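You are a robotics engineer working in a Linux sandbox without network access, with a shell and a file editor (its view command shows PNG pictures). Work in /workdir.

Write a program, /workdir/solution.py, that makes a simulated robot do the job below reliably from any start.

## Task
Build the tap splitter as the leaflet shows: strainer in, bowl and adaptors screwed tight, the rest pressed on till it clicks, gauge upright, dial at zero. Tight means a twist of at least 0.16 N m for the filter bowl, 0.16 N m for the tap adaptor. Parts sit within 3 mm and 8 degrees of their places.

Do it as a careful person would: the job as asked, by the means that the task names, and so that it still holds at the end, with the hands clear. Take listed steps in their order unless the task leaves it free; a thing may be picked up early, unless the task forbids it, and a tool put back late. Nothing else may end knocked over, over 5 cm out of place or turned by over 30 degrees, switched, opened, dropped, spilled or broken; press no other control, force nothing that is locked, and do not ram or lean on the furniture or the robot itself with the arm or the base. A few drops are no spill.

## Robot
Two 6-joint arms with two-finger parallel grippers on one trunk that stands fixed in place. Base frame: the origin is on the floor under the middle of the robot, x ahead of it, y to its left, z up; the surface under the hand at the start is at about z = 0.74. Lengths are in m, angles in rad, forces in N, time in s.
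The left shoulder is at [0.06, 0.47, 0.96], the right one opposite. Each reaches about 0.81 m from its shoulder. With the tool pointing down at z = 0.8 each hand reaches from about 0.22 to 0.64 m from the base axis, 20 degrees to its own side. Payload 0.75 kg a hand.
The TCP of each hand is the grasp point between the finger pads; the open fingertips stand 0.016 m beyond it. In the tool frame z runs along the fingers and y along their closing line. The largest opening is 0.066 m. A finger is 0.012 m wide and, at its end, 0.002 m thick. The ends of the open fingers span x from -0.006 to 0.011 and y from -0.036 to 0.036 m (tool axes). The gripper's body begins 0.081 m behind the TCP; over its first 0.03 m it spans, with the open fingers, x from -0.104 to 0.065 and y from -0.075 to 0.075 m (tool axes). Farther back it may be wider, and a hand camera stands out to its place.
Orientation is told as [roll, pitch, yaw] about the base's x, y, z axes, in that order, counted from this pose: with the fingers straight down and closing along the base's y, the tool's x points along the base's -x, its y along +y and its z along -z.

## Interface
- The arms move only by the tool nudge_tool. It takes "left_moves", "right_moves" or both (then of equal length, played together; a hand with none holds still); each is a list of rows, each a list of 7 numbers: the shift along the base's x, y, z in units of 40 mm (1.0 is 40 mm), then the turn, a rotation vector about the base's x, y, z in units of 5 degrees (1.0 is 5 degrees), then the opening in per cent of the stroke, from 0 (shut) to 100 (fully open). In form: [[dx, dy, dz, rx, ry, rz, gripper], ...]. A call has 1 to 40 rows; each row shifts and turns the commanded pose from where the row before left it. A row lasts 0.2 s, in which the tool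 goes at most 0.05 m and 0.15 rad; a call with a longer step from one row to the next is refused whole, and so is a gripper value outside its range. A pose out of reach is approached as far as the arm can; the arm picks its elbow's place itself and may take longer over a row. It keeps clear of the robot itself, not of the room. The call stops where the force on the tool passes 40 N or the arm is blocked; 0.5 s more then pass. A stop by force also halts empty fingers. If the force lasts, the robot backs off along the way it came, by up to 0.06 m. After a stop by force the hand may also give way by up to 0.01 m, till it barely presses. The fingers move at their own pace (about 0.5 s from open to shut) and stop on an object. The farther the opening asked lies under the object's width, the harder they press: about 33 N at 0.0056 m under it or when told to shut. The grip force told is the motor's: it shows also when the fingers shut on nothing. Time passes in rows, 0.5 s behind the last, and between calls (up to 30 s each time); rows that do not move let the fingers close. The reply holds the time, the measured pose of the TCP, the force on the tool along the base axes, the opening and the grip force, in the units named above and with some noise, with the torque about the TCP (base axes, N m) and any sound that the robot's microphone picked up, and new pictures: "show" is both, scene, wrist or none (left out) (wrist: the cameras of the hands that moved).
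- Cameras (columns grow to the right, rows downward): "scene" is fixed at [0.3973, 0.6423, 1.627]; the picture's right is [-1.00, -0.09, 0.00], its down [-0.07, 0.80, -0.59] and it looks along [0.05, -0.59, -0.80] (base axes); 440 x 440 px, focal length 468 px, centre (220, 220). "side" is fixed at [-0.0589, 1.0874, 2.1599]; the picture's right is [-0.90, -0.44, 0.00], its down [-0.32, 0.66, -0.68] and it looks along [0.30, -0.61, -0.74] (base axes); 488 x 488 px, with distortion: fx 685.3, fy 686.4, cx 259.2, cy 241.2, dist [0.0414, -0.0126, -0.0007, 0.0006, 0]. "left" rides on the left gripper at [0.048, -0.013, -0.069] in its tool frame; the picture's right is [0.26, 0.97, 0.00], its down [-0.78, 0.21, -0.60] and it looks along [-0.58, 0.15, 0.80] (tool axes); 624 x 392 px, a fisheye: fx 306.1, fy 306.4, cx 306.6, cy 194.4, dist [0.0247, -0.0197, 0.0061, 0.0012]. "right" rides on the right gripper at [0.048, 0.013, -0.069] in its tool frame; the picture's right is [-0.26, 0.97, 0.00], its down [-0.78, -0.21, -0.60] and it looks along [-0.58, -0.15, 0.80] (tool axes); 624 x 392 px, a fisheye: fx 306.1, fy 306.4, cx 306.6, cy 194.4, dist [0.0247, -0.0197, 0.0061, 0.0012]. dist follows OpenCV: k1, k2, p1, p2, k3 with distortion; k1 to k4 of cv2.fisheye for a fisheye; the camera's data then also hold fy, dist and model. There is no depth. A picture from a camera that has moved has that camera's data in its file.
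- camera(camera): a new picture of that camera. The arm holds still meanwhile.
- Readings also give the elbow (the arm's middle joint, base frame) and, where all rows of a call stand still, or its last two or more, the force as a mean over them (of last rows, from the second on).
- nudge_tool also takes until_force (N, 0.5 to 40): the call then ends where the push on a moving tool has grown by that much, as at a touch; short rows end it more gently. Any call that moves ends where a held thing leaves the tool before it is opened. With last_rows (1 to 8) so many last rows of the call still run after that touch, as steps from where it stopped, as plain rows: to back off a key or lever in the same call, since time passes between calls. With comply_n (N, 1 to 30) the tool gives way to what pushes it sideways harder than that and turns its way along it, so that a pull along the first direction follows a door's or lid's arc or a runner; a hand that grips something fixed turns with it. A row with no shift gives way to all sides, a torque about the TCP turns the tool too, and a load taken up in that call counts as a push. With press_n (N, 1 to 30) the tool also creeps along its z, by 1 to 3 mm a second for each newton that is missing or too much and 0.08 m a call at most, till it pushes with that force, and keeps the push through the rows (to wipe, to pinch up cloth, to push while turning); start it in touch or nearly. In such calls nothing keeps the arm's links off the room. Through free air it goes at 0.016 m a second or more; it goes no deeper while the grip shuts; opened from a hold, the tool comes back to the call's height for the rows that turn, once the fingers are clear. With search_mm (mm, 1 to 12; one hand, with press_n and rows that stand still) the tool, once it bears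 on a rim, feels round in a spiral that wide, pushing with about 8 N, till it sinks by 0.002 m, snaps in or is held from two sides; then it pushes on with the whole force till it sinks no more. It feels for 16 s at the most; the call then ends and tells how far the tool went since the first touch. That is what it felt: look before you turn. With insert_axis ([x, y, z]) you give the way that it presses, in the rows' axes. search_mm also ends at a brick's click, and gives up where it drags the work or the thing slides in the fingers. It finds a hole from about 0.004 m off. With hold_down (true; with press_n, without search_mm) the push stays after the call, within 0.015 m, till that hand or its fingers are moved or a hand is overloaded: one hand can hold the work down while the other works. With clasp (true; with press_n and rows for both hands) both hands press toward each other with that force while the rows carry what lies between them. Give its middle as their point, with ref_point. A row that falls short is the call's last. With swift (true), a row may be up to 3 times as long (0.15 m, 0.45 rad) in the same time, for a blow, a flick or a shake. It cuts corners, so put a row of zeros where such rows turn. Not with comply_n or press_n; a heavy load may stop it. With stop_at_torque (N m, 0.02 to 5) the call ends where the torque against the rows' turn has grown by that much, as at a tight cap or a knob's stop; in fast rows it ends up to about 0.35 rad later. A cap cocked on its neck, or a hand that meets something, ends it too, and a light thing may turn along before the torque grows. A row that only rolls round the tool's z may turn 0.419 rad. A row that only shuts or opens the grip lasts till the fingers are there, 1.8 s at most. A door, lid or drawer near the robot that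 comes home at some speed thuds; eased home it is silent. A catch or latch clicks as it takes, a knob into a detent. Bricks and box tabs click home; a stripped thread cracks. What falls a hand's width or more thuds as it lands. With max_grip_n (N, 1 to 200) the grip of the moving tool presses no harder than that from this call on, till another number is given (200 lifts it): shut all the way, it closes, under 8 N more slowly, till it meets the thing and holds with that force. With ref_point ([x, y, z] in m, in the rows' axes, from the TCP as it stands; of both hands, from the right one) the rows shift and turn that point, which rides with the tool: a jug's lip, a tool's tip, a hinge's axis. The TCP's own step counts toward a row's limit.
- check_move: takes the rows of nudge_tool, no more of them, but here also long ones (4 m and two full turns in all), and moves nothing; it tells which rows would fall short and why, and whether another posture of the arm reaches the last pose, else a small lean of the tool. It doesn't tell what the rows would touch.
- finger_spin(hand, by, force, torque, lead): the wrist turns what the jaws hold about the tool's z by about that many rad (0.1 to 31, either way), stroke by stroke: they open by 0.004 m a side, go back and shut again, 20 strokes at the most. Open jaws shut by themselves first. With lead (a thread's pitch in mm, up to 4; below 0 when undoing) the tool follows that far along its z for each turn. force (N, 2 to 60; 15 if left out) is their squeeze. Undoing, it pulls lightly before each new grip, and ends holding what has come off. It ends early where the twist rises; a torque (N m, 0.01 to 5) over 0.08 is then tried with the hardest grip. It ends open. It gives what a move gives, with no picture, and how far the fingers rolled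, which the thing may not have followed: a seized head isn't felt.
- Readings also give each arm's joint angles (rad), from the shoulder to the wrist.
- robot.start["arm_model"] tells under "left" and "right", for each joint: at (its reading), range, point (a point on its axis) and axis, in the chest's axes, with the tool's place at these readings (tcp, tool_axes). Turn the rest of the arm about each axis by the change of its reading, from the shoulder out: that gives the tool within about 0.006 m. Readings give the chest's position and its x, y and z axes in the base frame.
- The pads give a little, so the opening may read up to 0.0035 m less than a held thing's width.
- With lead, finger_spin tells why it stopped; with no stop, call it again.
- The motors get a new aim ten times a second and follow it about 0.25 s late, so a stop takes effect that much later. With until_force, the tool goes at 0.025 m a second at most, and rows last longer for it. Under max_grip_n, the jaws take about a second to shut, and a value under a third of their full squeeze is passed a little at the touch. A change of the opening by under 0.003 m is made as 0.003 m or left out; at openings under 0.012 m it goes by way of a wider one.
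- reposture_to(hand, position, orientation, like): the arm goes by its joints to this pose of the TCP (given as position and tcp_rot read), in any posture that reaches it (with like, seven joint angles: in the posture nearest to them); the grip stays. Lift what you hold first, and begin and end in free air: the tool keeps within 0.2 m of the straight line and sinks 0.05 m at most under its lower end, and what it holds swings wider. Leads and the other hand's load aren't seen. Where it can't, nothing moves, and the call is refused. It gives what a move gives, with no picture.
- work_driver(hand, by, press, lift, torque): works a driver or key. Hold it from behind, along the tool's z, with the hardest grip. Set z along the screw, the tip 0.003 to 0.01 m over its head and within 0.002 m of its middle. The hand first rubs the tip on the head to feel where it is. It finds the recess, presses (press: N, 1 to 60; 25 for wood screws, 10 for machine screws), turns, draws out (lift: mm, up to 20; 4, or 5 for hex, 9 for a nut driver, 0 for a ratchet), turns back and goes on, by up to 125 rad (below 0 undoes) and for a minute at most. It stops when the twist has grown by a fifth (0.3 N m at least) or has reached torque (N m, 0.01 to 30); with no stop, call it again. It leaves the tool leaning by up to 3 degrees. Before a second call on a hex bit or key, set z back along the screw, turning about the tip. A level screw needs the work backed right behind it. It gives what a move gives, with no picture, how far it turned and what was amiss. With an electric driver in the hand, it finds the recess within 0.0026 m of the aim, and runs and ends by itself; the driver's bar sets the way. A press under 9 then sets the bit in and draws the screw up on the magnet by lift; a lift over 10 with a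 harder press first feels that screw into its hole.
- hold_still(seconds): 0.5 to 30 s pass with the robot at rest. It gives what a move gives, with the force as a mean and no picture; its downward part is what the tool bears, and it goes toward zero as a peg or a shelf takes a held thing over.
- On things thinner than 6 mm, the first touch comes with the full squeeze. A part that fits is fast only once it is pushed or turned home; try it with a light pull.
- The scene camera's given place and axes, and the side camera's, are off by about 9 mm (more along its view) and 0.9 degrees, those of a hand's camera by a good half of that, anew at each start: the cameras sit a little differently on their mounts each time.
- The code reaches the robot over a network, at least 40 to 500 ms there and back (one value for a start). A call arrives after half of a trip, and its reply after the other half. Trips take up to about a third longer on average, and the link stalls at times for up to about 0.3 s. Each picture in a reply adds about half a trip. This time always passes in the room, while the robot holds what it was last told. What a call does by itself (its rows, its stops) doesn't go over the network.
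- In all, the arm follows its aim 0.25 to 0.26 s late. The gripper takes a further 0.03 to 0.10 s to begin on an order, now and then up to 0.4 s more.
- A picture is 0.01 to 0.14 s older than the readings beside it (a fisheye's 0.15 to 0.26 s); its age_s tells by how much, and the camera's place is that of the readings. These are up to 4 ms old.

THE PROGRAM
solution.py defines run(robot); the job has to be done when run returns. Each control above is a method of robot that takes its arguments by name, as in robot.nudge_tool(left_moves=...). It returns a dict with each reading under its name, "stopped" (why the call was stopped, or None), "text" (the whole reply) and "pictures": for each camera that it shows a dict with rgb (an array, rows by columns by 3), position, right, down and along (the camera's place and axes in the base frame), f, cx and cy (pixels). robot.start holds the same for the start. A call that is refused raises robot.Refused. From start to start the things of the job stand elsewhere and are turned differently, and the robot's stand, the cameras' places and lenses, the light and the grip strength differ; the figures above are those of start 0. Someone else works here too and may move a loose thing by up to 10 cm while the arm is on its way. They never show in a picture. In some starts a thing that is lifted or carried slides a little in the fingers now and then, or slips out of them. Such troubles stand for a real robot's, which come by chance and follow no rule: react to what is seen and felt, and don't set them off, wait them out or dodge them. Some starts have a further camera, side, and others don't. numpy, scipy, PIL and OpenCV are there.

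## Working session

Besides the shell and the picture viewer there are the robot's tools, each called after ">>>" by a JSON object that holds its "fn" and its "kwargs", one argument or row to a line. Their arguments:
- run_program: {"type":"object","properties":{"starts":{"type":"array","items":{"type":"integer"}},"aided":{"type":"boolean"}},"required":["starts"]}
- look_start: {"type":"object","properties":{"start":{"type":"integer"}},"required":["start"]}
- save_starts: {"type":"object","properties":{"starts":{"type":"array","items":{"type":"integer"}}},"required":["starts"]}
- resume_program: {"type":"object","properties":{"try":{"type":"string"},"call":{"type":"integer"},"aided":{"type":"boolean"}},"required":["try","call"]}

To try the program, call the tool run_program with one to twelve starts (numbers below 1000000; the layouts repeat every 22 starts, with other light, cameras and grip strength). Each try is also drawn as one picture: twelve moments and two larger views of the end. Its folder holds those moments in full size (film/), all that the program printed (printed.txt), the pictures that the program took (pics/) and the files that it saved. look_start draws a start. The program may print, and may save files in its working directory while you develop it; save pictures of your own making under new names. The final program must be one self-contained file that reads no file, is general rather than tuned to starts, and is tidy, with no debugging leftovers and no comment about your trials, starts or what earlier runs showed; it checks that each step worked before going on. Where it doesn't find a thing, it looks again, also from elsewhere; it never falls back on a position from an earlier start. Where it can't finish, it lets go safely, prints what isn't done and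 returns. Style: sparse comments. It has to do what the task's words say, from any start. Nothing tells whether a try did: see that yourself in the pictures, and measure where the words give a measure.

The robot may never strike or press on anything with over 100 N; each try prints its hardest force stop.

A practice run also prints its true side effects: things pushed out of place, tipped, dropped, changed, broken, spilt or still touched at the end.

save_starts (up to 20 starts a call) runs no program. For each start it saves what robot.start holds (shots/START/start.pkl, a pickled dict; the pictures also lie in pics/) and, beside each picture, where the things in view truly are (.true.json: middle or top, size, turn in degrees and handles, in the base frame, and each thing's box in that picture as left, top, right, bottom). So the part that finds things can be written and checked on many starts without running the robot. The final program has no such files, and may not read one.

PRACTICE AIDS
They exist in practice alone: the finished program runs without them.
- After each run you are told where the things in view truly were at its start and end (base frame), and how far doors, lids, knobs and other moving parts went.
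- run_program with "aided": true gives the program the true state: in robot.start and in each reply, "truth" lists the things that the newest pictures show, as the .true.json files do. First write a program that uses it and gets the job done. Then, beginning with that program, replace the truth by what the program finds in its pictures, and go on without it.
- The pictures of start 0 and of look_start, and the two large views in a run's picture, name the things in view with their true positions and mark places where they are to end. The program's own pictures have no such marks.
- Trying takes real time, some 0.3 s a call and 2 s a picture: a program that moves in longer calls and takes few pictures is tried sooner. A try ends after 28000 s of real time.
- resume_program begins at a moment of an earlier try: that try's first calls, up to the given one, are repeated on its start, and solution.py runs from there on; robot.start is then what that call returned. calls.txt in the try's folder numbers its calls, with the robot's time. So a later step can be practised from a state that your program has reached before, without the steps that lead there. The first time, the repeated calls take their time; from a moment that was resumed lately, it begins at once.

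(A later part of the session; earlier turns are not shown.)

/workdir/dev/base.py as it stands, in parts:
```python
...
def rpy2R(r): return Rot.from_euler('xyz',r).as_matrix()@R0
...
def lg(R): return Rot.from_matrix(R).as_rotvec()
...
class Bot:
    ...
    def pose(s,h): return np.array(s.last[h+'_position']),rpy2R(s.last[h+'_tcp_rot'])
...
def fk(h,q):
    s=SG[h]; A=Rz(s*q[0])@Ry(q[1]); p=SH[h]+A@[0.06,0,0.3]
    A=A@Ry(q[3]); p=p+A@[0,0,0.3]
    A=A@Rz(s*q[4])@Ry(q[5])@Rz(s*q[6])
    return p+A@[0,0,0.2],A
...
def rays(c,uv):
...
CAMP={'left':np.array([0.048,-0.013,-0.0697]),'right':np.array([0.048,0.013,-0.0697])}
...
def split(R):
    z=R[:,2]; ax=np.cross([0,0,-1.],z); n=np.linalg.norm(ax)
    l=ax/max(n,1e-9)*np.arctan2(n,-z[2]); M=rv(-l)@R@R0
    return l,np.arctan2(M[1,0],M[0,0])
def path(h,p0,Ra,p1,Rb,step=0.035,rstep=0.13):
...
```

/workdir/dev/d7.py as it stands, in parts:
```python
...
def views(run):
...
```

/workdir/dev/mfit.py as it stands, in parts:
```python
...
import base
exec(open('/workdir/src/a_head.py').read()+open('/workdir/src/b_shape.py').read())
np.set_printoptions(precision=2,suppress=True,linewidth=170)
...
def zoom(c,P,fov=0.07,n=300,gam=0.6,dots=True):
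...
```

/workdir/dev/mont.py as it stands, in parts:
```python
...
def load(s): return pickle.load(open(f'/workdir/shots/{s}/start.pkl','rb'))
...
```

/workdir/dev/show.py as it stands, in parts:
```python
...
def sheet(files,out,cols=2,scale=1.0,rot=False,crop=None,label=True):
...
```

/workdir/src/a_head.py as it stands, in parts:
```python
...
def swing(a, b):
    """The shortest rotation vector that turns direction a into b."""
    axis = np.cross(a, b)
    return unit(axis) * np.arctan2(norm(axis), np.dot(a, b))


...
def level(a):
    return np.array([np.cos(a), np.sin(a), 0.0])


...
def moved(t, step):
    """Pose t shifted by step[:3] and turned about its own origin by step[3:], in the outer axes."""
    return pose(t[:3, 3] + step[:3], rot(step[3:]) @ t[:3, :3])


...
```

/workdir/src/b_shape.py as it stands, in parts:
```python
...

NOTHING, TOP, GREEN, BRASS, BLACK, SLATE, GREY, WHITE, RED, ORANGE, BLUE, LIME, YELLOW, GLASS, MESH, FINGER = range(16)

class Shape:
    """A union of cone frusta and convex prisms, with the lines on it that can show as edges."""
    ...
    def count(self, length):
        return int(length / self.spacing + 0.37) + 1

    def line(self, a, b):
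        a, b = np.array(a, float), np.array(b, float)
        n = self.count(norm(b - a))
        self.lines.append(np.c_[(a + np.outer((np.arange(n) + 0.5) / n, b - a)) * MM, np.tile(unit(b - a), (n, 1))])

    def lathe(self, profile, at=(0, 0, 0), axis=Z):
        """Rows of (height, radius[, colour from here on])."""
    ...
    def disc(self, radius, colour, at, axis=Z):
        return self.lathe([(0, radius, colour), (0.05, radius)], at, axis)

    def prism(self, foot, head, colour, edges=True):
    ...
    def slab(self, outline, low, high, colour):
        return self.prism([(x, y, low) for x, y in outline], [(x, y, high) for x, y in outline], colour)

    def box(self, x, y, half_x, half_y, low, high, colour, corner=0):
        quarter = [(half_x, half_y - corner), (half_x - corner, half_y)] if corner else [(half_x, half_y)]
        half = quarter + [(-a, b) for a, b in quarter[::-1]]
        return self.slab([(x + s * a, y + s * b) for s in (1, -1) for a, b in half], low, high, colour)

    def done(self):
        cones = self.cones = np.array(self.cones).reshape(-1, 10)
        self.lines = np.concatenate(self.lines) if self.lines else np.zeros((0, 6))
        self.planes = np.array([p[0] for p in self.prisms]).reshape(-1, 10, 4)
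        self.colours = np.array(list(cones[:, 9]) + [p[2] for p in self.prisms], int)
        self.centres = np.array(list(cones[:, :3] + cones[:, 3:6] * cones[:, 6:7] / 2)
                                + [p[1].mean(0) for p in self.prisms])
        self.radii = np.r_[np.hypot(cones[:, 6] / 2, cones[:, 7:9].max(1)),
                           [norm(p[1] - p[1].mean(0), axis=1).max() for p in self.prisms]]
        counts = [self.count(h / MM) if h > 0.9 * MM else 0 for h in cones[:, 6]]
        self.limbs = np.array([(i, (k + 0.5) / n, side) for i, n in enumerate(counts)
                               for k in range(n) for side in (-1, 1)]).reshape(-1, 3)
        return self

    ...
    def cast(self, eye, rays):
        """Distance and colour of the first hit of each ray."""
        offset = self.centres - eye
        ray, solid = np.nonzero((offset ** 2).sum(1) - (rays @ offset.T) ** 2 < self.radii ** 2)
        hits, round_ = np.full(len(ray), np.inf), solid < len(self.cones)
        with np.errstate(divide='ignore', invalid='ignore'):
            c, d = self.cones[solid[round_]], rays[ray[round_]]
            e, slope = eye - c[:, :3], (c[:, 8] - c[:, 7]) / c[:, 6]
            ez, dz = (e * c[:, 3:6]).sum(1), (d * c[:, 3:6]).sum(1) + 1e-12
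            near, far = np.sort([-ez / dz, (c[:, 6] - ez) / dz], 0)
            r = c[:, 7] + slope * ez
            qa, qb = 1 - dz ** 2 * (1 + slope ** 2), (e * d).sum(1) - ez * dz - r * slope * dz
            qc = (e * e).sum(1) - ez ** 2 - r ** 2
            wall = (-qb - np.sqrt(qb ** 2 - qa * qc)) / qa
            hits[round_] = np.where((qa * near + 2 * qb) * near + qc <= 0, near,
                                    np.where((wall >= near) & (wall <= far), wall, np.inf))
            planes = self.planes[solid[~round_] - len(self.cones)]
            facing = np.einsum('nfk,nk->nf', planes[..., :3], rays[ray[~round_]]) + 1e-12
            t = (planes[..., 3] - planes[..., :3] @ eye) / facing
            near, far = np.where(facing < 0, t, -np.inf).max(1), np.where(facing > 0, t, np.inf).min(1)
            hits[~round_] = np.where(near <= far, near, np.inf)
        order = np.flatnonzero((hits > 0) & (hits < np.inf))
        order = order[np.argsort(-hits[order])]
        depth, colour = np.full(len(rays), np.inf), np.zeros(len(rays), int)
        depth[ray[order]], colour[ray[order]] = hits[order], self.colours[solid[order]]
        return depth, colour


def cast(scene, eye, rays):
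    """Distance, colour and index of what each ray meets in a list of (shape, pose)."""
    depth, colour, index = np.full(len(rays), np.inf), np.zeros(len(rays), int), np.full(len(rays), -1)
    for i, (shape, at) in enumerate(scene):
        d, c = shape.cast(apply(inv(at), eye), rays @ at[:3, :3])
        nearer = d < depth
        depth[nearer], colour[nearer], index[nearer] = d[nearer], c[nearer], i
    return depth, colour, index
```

View /workdir/view/v.png

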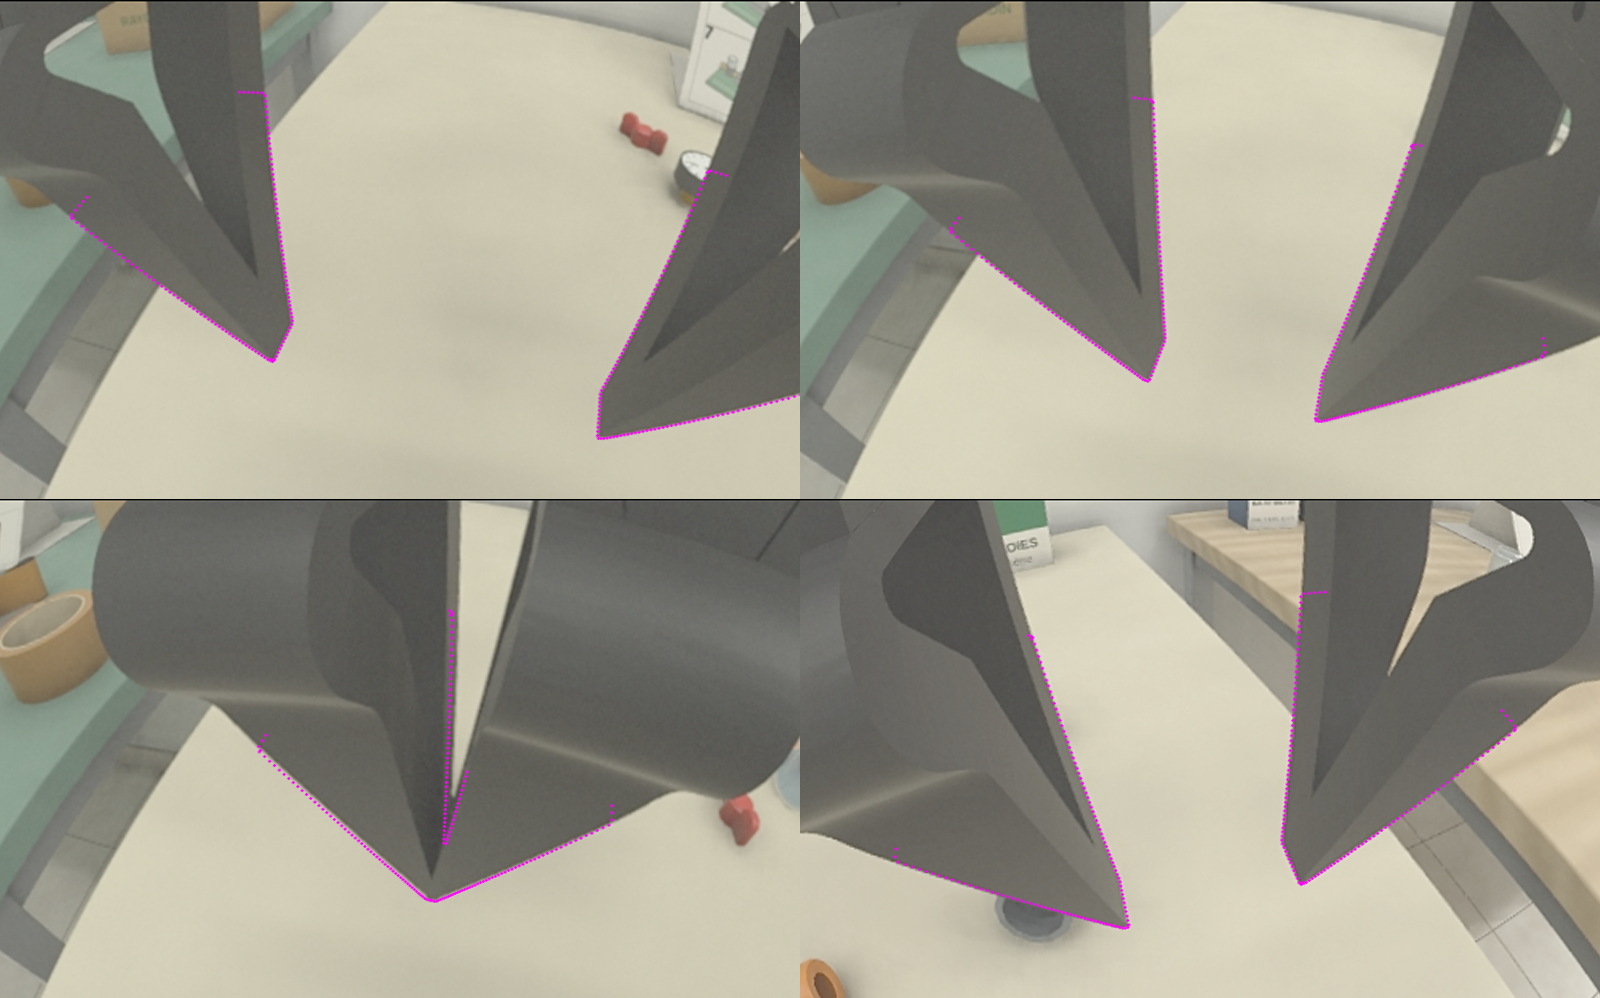

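```bash
cd /workdir/dev; cat > t3.py <<'E'
from mfit import *
from show import sheet
import d7
st,V=d7.views('007'); PP=pickle.load(open('parts.pkl','rb')); N={c['name']:c for c in V}
ims=[]
for k in ('valve handle0.469','pressure gauge0.583','mesh strainer0.278'):
    print(k,{a:round(b,1) for a,b in PP[k][0].items()})
    for n,T in PP[k][1][:6]:
        c=N[n]; c['T']=T; ims.append(zoom(c,[0,0,14 if 'mesh' not in k else 25],0.06,280,dots=False))
sheet(ims,'/workdir/view/v.png',6)
import json,glob
for i in range(22):
    T={}
    for f in glob.glob(f'/workdir/shots/{i}/pics/*.true.json'):
        d=json.load(open(f)); 
        for t in (d if isinstance(d,list) else d.get('things',d)):
            if isinstance(t,dict) and not any(w in t['name'] for w in ('strainer','bowl','adaptor','handle','dial','gauge','connector','sprinkler','nozzle')): T[t['name']]={k:v for k,v in t.items() if k in('centre','size','yaw')}
    print(i,T)
E
python3 t3.py
```

```text
valve handle0.469 {'r0': np.float64(8.8), 'z1': np.float64(14.4), 'z2': np.float64(17.3), 'r2': np.float64(7.4), 'a': np.float64(7.8), 'b': np.float64(10.5), 'c': 20, 'd': 21, 'xd': np.float64(19.6), 'e': np.float64(17.5), 'L': np.float64(21.4), 'w': np.float64(2.9)}
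pressure gauge0.583 {'r0': np.float64(11.0), 'z1': np.float64(15.1), 'r2': np.float64(22.3), 'z3': 30, 'f': np.float64(20.2), 'na': np.float64(45.0), 'nl': np.float64(15.6)}
mesh strainer0.278 {'r0': np.float64(9.7), 'z1': np.float64(6.2), 'r2': np.float64(9.5), 'z3': np.float64(44.5), 'r4': np.float64(9.7), 'z5': 50, 'm': np.float64(6.8)}
0 {}
1 {}
2 {}
3 {'leaflet': {'centre': [0.725, 0.066, 0.873], 'size': [0.42, 0.193, 0.265], 'yaw': -96.0}}
4 {'leaflet': {'centre': [0.77, 0.196, 0.873], 'size': [0.42, 0.193, 0.265], 'yaw': -93.0}}
5 {'leaflet': {'centre': [0.742, -0.092, 0.873], 'size': [0.42, 0.193, 0.265], 'yaw': -103.0}}
6 {}
7 {}
8 {}
9 {}
10 {}
11 {}
12 {}
13 {}
14 {}
15 {}
16 {}
17 {'leaflet': {'centre': [0.783, -0.119, 0.873], 'size': [0.42, 0.193, 0.265], 'yaw': -83.0}}
18 {}
19 {}
20 {'leaflet': {'centre': [0.746, 0.031, 0.873], 'size': [0.42, 0.193, 0.265], 'yaw': -82.0}}
21 {}
```

View /workdir/view/v.png

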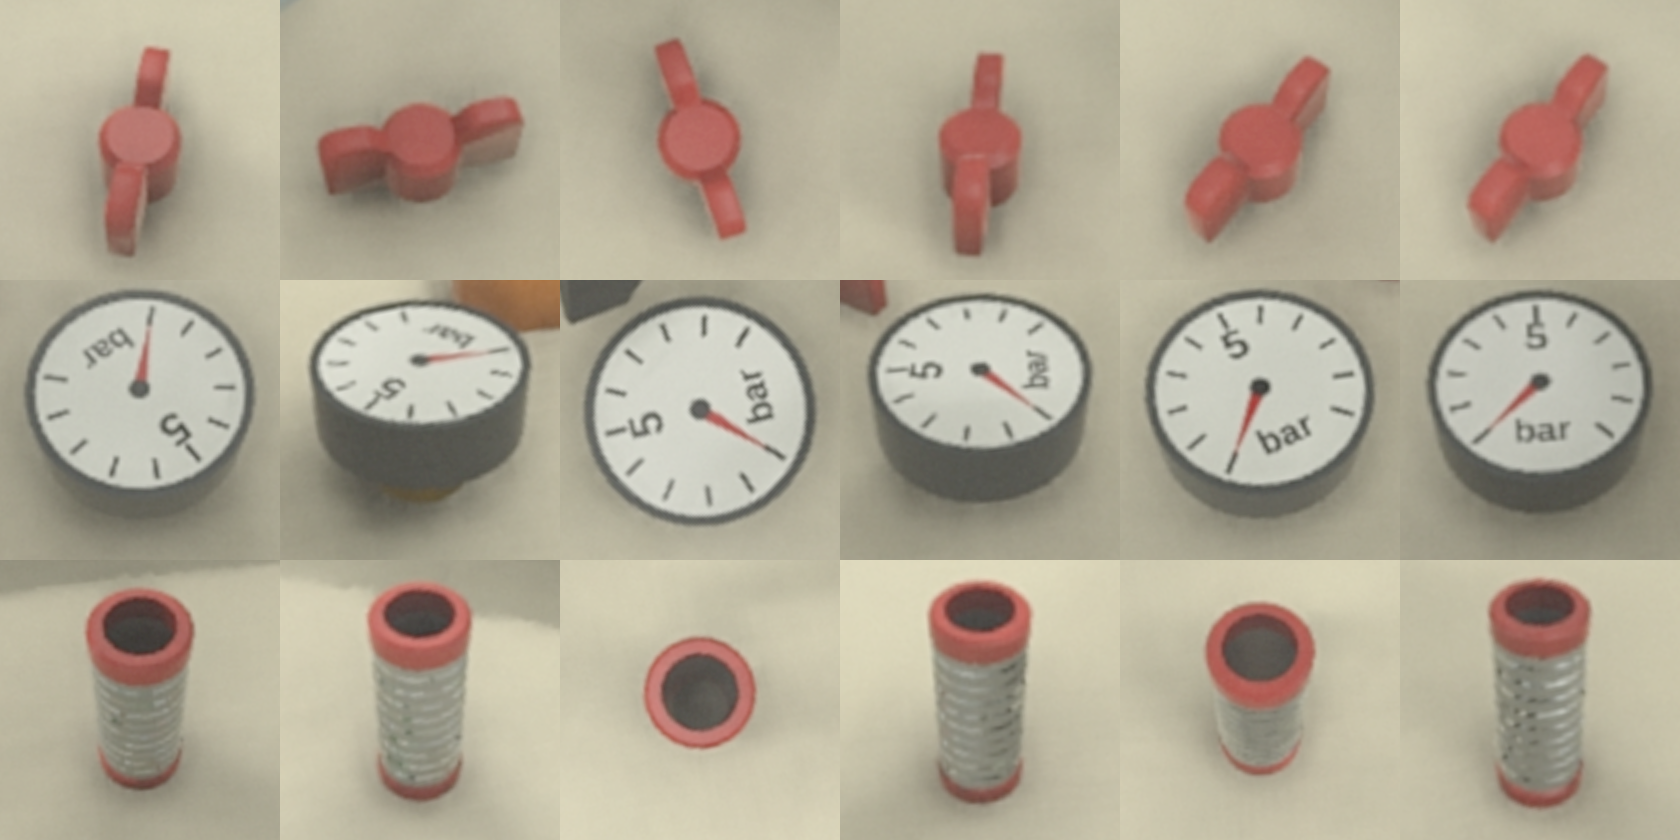

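```bash
cd /workdir; python3 - <<'E'
import sys; sys.path.insert(0,'dev')
from base import *
import d7
np.set_printoptions(precision=2,suppress=True,linewidth=170)
for run in ('006','007'):
    st,V=d7.views(run); o=[]
    for c in V[::4]:
        im=c['rgb'][:130,100:520].reshape(-1,3).astype(float); m=(im.min(1)>90)&(im[:,0]>im[:,2]+10)
        o.append((c['hand'][0],np.percentile(im[m],75,axis=0).astype(int).tolist(),round(m.mean(),1),int(np.median(c['rgb'][300:340,20:60]))) if m.any() else None)
    print(o)
import json,glob
z=[]
for i in range(40):
    for f in glob.glob(f'shots/{i}/pics/*.true.json'):
        d=json.load(open(f))
        for t in (d if isinstance(d,list) else d.get('things',d)):
            if t['name']=='timer dial': z.append(t['centre'][2])
print(set(z))
# link lengths
L=pickle.load(open('runs/009_start0/log.pkl','rb')); E=[]
for tag,P,R,c,C,r in L:
    p,Q=fk('left',r['left_joint angles']); E.append(np.r_[(r['left_position']-p)*1e3,lg(rpy2R(r['left_tcp_rot'])@Q.T)*1e3])
print(np.mean(E,0),np.std(E,0))
print(st['arm_model']['right']['point'])
E
```

```text
[('l', [167, 161, 128], np.float64(1.0), 31), ('l', [170, 164, 130], np.float64(1.0), 61), ('l', [159, 153, 122], np.float64(0.3), 26), ('l', [166, 160, 127], np.float64(0.3), 29), ('l', [167, 161, 127], np.float64(0.7), 27), ('l', [181, 174, 139], np.float64(0.8), 47), ('l', [183, 176, 140], np.float64(0.1), 35), ('l', [165, 159, 127], np.float64(0.3), 34), ('r', [173, 165, 134], np.float64(1.0), 35), ('r', [177, 168, 136], np.float64(0.3), 38), ('r', [181, 173, 141], np.float64(0.8), 37), ('r', [174, 166, 135], np.float64(0.8), 32), ('r', [167, 159, 128], np.float64(0.9), 32), ('r', [174, 165, 133], np.float64(0.6), 35), ('r', [179, 170, 138], np.float64(0.3), 34), ('r', [190, 181, 148], np.float64(0.5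), 38)]
[('r', [177, 168, 137], np.float64(0.4), 37), ('r', [177, 168, 137], np.float64(0.4), 36), ('l', [163, 156, 124], np.float64(1.0), 29), ('l', [186, 178, 142], np.float64(0.8), 38), ('l', [166, 159, 127], np.float64(0.7), 35), ('l', [166, 160, 127], np.float64(0.3), 29), ('l', [170, 163, 130], np.float64(1.0), 31), ('l', [172, 166, 133], np.float64(0.8), 37), ('l', [153, 147, 118], np.float64(0.7), 29), ('l', [169, 163, 130], np.float64(1.0), 36), ('l', [140, 134, 107], np.float64(0.5), 33), ('r', [179, 170, 138], np.float64(0.9), 36), ('r', [189, 180, 146], np.float64(0.9), 39), ('r', [174, 166, 134], np.float64(0.9), 35), ('r', [197, 188, 153], np.float64(0.9), 42), ('r', [176, 168, 137], np.float64(0.9), 38), ('r', [190, 182, 147], np.float64(1.0), 38)]
{0.749}
[-0.18  0.21  0.5  -0.11 -0.72  0.92] [0.27 0.32 0.42 0.97 1.14 1.04]
[[0.06, -0.47, -0.0481], [0.06, -0.47, 0.0], [0.06, -0.47, 0.0], [0.1378, -0.3738, 0.2797], [0.2636, -0.2183, 0.2846], [0.3264, -0.1406, 0.287], [0.3256, -0.1415, 0.1822]]
```

```bash
cd /workdir; python3 - <<'E'
s=open('src/b_shape.py').read()
s=s.replace("NOTHING, TOP, GREEN, BRASS, BLACK, SLATE, GREY, WHITE, RED, ORANGE, BLUE, LIME, YELLOW, GLASS, MESH, FINGER = range(16)",
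"(NOTHING, TOP, GREEN, BRASS, BLACK, SLATE, GREY, WHITE, RED, ORANGE, BLUE, LIME, YELLOW, GLASS, MESH, FINGER, PAPER,\n PRINT) = range(18)")
s=s.replace("""        counts = [self.count(h / MM)""","""        low, high = (self.centres - self.radii[:, None]).min(0), (self.centres + self.radii[:, None]).max(0)
        turn = np.linspace(0, 2 * np.pi, 24, endpoint=False)
        rings = [c[:3] + c[3:6] * h + r * np.c_[np.cos(turn), np.sin(turn), 0 * turn] @ rot(swing(Z, c[3:6])).T
                 for c in cones for h, r in ((0, c[7]), (c[6], c[8]))]
        self.corners = np.concatenate(rings + [p[1] for p in self.prisms])
        self.middle = (self.corners.min(0) + self.corners.max(0)) / 2
        self.radius = norm(self.corners - self.middle, axis=1).max()
        counts = [self.count(h / MM)""").replace("        low, high = (self.centres - self.radii[:, None]).min(0), (self.centres + self.radii[:, None]).max(0)\n","")
s=s.replace('''

def cast(scene''','''
    def distance(self, points, within):
        """Distance of each point from the surface (below 0 inside), but no more than within."""
        near = np.flatnonzero(norm(points - self.middle, axis=1) < self.radius + within)
        offset = (points[near] ** 2).sum(1)[:, None] - 2 * points[near] @ self.centres.T + (self.centres ** 2).sum(1)
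        point, solid = np.nonzero(offset < (self.radii + within) ** 2)
        point, round_, gaps = near[point], solid < len(self.cones), np.zeros(len(point))
        c = self.cones[solid[round_]]
        e = points[point[round_]] - c[:, :3]
        along = (e * c[:, 3:6]).sum(1)
        out = norm(e - along[:, None] * c[:, 3:6], axis=1) - c[:, 7] - (c[:, 8] - c[:, 7]) * np.clip(along / c[:, 6], 0, 1)
        along = abs(along - c[:, 6] / 2) - c[:, 6] / 2
        gaps[round_] = np.where((out > 0) & (along > 0), np.hypot(out, along), np.maximum(out, along))
        planes = self.planes[solid[~round_] - len(self.cones)]
        gaps[~round_] = (np.einsum('nfk,nk->nf', planes[..., :3], points[point[~round_]]) - planes[..., 3]).max(1)
        result = np.full(len(points), float(within))
        np.minimum.at(result, point, gaps)
        return result


def cast(scene''')
s=s.replace('''        offset = self.centres - eye
        ray, solid = np.nonzero((offset ** 2).sum(1) - (rays @ offset.T) ** 2 < self.radii ** 2)
''','''        near = np.flatnonzero(((self.middle - eye) ** 2).sum() - (rays @ (self.middle - eye)) ** 2 < self.radius ** 2)
        offset = self.centres - eye
        ray, solid = np.nonzero((offset ** 2).sum(1) - (rays[near] @ offset.T) ** 2 < self.radii ** 2)
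        ray = near[ray]
''')
open('src/b_shape.py','w').write(s)
E
cat > src/c_models.py <<'E'


def board_shape():
    s = Shape(2.5).box(0, 0, 199.5, 89.4, 0, 13.8, GREEN)
    for x, y in itertools.product((-190, 190), (-80, 80)):
        s.lathe([(13.8, 3.7, GREY), (15.9, 3.7)], (x, y, 0))
    s.lathe([(-179.2, 12, BRASS), (165.9, 12)], (0, 45.5, 32), X)
    nut = [(45.5 + 17 * np.cos(k * np.pi / 3), 32 + 17 * np.sin(k * np.pi / 3)) for k in range(6)]
    for a, b in ((-197.3, -179.2), (165.9, 183.9)):
        s.prism([(a, y, z) for y, z in nut], [(b, y, z) for y, z in nut], BRASS)
    s.lathe([(13.8, 21.9, BLACK), (50.8, 21.9), (50.8, 18), (60.9, 16.7)], (*FILTER, 0)).disc(10.2, BLACK, (*FILTER, 60.9))
    s.box(*TIMER, 35.6, 35.5, 13.8, 52.2, SLATE, 2).box(*TIMER, 4.37, 2.18, 52.2, 63.7, WHITE)
    for valve, outlet in zip(VALVES, OUTLETS):
        s.lathe([(outlet[1], 9.3, BRASS), (45.5, 9.3)], (valve[0], 0, 32.1), Y)
        s.lathe([(13.8, 12.7, BRASS), (40.8, 13.1), (47.3, 10.1)], (*valve, 0)).box(*valve, 4.26, 2.36, 47.3, 56.8, BRASS)
        s.lathe([(13.8, 14.85, BRASS), (49.4, 14.85), (49.4, 13), (61.2, 12.1)], (*outlet, 0))
        s.disc(8.8, BRASS, (*outlet, 61.2))
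    return s.lathe([(32, 9.9, BRASS), (55, 9.9), (55, 5.65), (66.3, 5.65)], (*POST, 0)).done()


def handle_shape():
    s = Shape(1).lathe([(0, 8.8, RED), (14.4, 8.8), (17, 7.4)])
    wing = [(6, 5), (21.8, 5.5), (21.8, 18), (20, 20), (14, 19.3), (6, 14.5)]
    for k in (-1, 1):
        s.prism([(k * x, -2.9, z) for x, z in wing], [(k * x, 2.9, z) for x, z in wing], RED)
    return s.done()


def gauge_shape():
    s = Shape(1).lathe([(0, 11, BRASS), (15, 11), (15, 22.26, BLACK), (30, 22.26)]).disc(20.2, WHITE, (0, 0, 30))
    for k in range(11):
        out, side = level((225 - 27 * k) * DEG)[:2], level((135 - 27 * k) * DEG)[:2]
        s.slab([out * r + side * w for r, w in ((14.5, -0.5), (18.5, -0.5), (18.5, 0.5), (14.5, 0.5))], 30, 30.1, MESH)
    out, side = level(225 * DEG)[:2], level(135 * DEG)[:2]
    return s.slab([out + side * 1.3, out * 15.6, out - side * 1.3], 30, 30.2, RED).disc(1.8, BLACK, (0, 0, 30.2)).done()


def socket(profile, mouth):
    return Shape(1).lathe(profile).disc(mouth, BLACK, (0, 0, 0), -Z).done()


def finger_shape(opening):
    s = Shape(1.5)
    for k in (-1, 1):
        def ring(z, near, far, inner, outer):
            return [(x, k * (opening / 2 / MM + y), z) for x, y in ((near, inner), (far, inner), (far, outer), (near, outer))]
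        s.prism(ring(15, 8.62, -1.51, 0, 1.23), ring(-30, 18.22, -17.5, 4.45, 19.75), FINGER, edges=False)
        for a, b in zip(ring(15, 8.62, -1.51, 0, 1.23), ring(-30, 18.22, -17.5, 4.45, 19.75)):
            s.line(a, b)
        for a, b in itertools.pairwise(ring(15, 8.62, -1.51, 0, 1.23) * 2):
            s.line(a, b) if len(s.lines) % 8 else None
        s.prism(ring(-30, 18.22, -17.5, 4.45, 19.75), ring(-75, 26, -33, 7, 30), FINGER, edges=False)
        s.lathe([(5, 13, FINGER), (28, 13)], (17, k * opening / 2 / MM, -50), k * Y)
    return s.done()


FILTER, TIMER, POST = (-148.2, 45.5), (-68.1, 40.5), (115, 49.3)
VALVES, OUTLETS = [(x, -4.7) for x in (9.9, 79.9, 149.9)], [(x, -59.7) for x in (9.9, 79.9, 149.9)]
BOARD = board_shape()
TABLETOP = Shape().prism([(x, y, -30) for x, y in ((-2e3, -2e3), (2e3, -2e3), (2e3, 2e3), (-2e3, 2e3))],
                         [(x, y, 0) for x, y in ((-2e3, -2e3), (2e3, -2e3), (2e3, 2e3), (-2e3, 2e3))], TOP, False).done()
SHAPES = {
    'strainer': Shape(1).lathe([(0, 9.8, RED), (6, 9.8), (6, 9.5, MESH), (44.2, 9.5), (44.2, 9.8, RED), (50, 9.8)])
    .disc(6.85, BLACK, (0, 0, 50)).disc(6.85, BLACK, (0, 0, 0), -Z).done(),
    'bowl': socket([(0, 21.2, BLACK), (13.8, 21.2), (13.8, 19.7, GLASS), (55.5, 19.7)], 17.9),
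    'adaptor': socket([(0, 16.45, GREY), (16.3, 16.45), (16.3, 7.9), (22.2, 7.9), (27.3, 6.4), (30.1, 7.75),
                       (33.3, 7.75, BLACK), (36.1, 7.75, GREY), (40.2, 6.6)], 13),
    'handle': handle_shape(),
    'dial': Shape(1).lathe([(0, 20.5, ORANGE), (17.7, 20.5)])
    .slab([(-6.35, -8.6), (6.35, -8.6), (0, 18.6)], 17.7, 17.8, WHITE).done(),
    'gauge': gauge_shape(),
    'connector': socket([(0, 14.6, LIME), (24.2, 14.6), (24.2, 11, BLACK), (29.5, 11), (29.5, 13.65), (43.3, 13.65),
                         (47, 9.75), (47, 8.3, YELLOW), (71.5, 8.3)], 7.6),
    'sprinkler': socket([(0, 13.3, BLUE), (8, 14.8), (21.8, 15), (26, 12.3), (34, 12.3), (42.9, 23.1), (49, 23.1)], 7.7),
    'nozzle': socket([(0, 14.3, ORANGE), (22.4, 14.8), (24.9, 11, BLACK), (31.7, 11), (31.7, 12.8, ORANGE), (47.5, 12.5),
                      (73.9, 5.9)], 7.8),
}
E
cat > dev/core.py <<'E'
import sys,glob,pickle,time; sys.path.insert(0,'/workdir/dev')
import base
from show import sheet
for _f in sorted(glob.glob('/workdir/src/*.py')): exec(compile(open(_f).read(),_f,'exec'))
np.set_printoptions(precision=2,suppress=True,linewidth=170)
E
cat > dev/col0.py <<'E'
from core import *
import d7
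V,fing,_=pickle.load(open('sfm2.pkl','rb')); par,Ts=pickle.load(open('board.pkl','rb'))
st,V7=d7.views('007'); PP=pickle.load(open('parts.pkl','rb')); N7={c['name']:c for c in V7}
fp,D=pickle.load(open('fing.pkl','rb')); import kin3; b,Yc=pickle.load(open('cal2.pkl','rb'))
HE={h:inv(pose(base.CAMP[h]+y['cam'][:3]*.2,kin3.CR[h]@rot(y['cam'][3:])))@moved(np.eye(4),D[h]) for h,y in Yc.items()}
uv=np.stack(np.meshgrid(np.arange(0,624,2),np.arange(0,392,2)),-1); R=base.rays(V[0],uv).reshape(-1,3)
L=[(c,BOARD,T) for c,T in list(zip(V,Ts))[::2]]+[(N7[n],[s for m,s in SHAPES.items() if m in k][0],T) for k,(p,l) in PP.items() for n,T in l]
F={}; ims=[]
for n,(c,s,T) in enumerate(L):
    t0=time.time(); d,col,i=cast([(s,T),(finger_shape(.066),HE[c['hand']])],np.zeros(3),R); col=col.reshape(uv.shape[:2]).astype(np.uint8)
    ok=(cv2.erode(col,np.ones((3,3)))==cv2.dilate(col,np.ones((3,3))))
    im=cv2.GaussianBlur(c['rgb'].astype(np.float32),(0,0),.7)[::2,::2]; px=im.reshape(-1,3); ref=np.array([168,162,129.] if c['hand']=='left' else [176,167,136.])
    def feat(ref):
        n=im/ref; s=n.sum(2)+.15; return np.dstack([(n[...,0]-n[...,1])/s,(n[...,1]-n[...,2])/s,np.log(s/3.15)])
    f=feat(ref); m=(abs(f[...,:2])<.012).all(2)&(f[...,2]>-.5); ref=np.median(im[m],0); f=feat(ref)
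    col[(col==0)&(abs(f[...,:2])<.025).all(2)&(f[...,2]>-.8)]=TOP
    for k in np.unique(col): F.setdefault(k,[]).append(f[ok&(col==k)][::3])
    if n in (3,20,30,60):
        o=(255*(c['rgb']/255.)**.5).astype(np.uint8)[:,:,::-1].copy(); o[cv2.resize((~ok).astype(np.uint8),(624,392))>0]//=2; ims.append(o); print(time.time()-t0)
sheet(ims,'/workdir/view/v.png',2,1.2)
names='NOTHING, TOP, GREEN, BRASS, BLACK, SLATE, GREY, WHITE, RED, ORANGE, BLUE, LIME, YELLOW, GLASS, MESH, FINGER'.split(', ')
for k in sorted(F):
    f=np.concatenate(F[k]); p=np.percentile(f,[5,50,95],axis=0)*100; print(names[k],len(f),*p.T.round().astype(int))
E
cd dev; python3 col0.py
```

```text
0.05628037452697754
0.0460660457611084
0.028972148895263672
0.030574798583984375
NOTHING 227319 [-18  -1  17] [-6 -2 12] [-135  -63   13]
TOP 821921 [0 0 0] [-1  0  0] [-36   0  10]
GREEN 60137 [-21 -16  -9] [0 6 8] [-121  -80  -31]
BRASS 25656 [-10   6  10] [13 17 20] [-136  -85  -23]
BLACK 6252 [-4 -2  0] [-5 -4 -2] [-157 -121  -95]
SLATE 10701 [-5 -3 -2] [-6 -6 -3] [-116  -69  -26]
GREY 1433 [-3 -2 -2] [-6 -5 -4] [-90 -59 -37]
WHITE 2074 [-2 -2 -1] [-5 -4 -4] [-39  13  23]
RED 1047 [18 28 33] [-3 -1  0] [-99 -70 -48]
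ORANGE 4369 [16 20 22] [ 8 12 15] [-77 -44 -31]
BLUE 1788 [-11  -9  -6] [-26 -24 -16] [-104  -54  -47]
LIME 1325 [-27 -24 -17] [ 8 12 13] [-89 -68 -50]
YELLOW 405 [1 2 2] [20 25 26] [-65 -36 -22]
GLASS 3370 [-6 -5 -3] [-8 -7 -4] [-43 -25  -5]
MESH 616 [-2 -1  0] [-3 -2 -1] [-70 -53 -33]
FINGER 478054 [-2 -1  0] [-4 -3  0] [-154 -129   -3]
```

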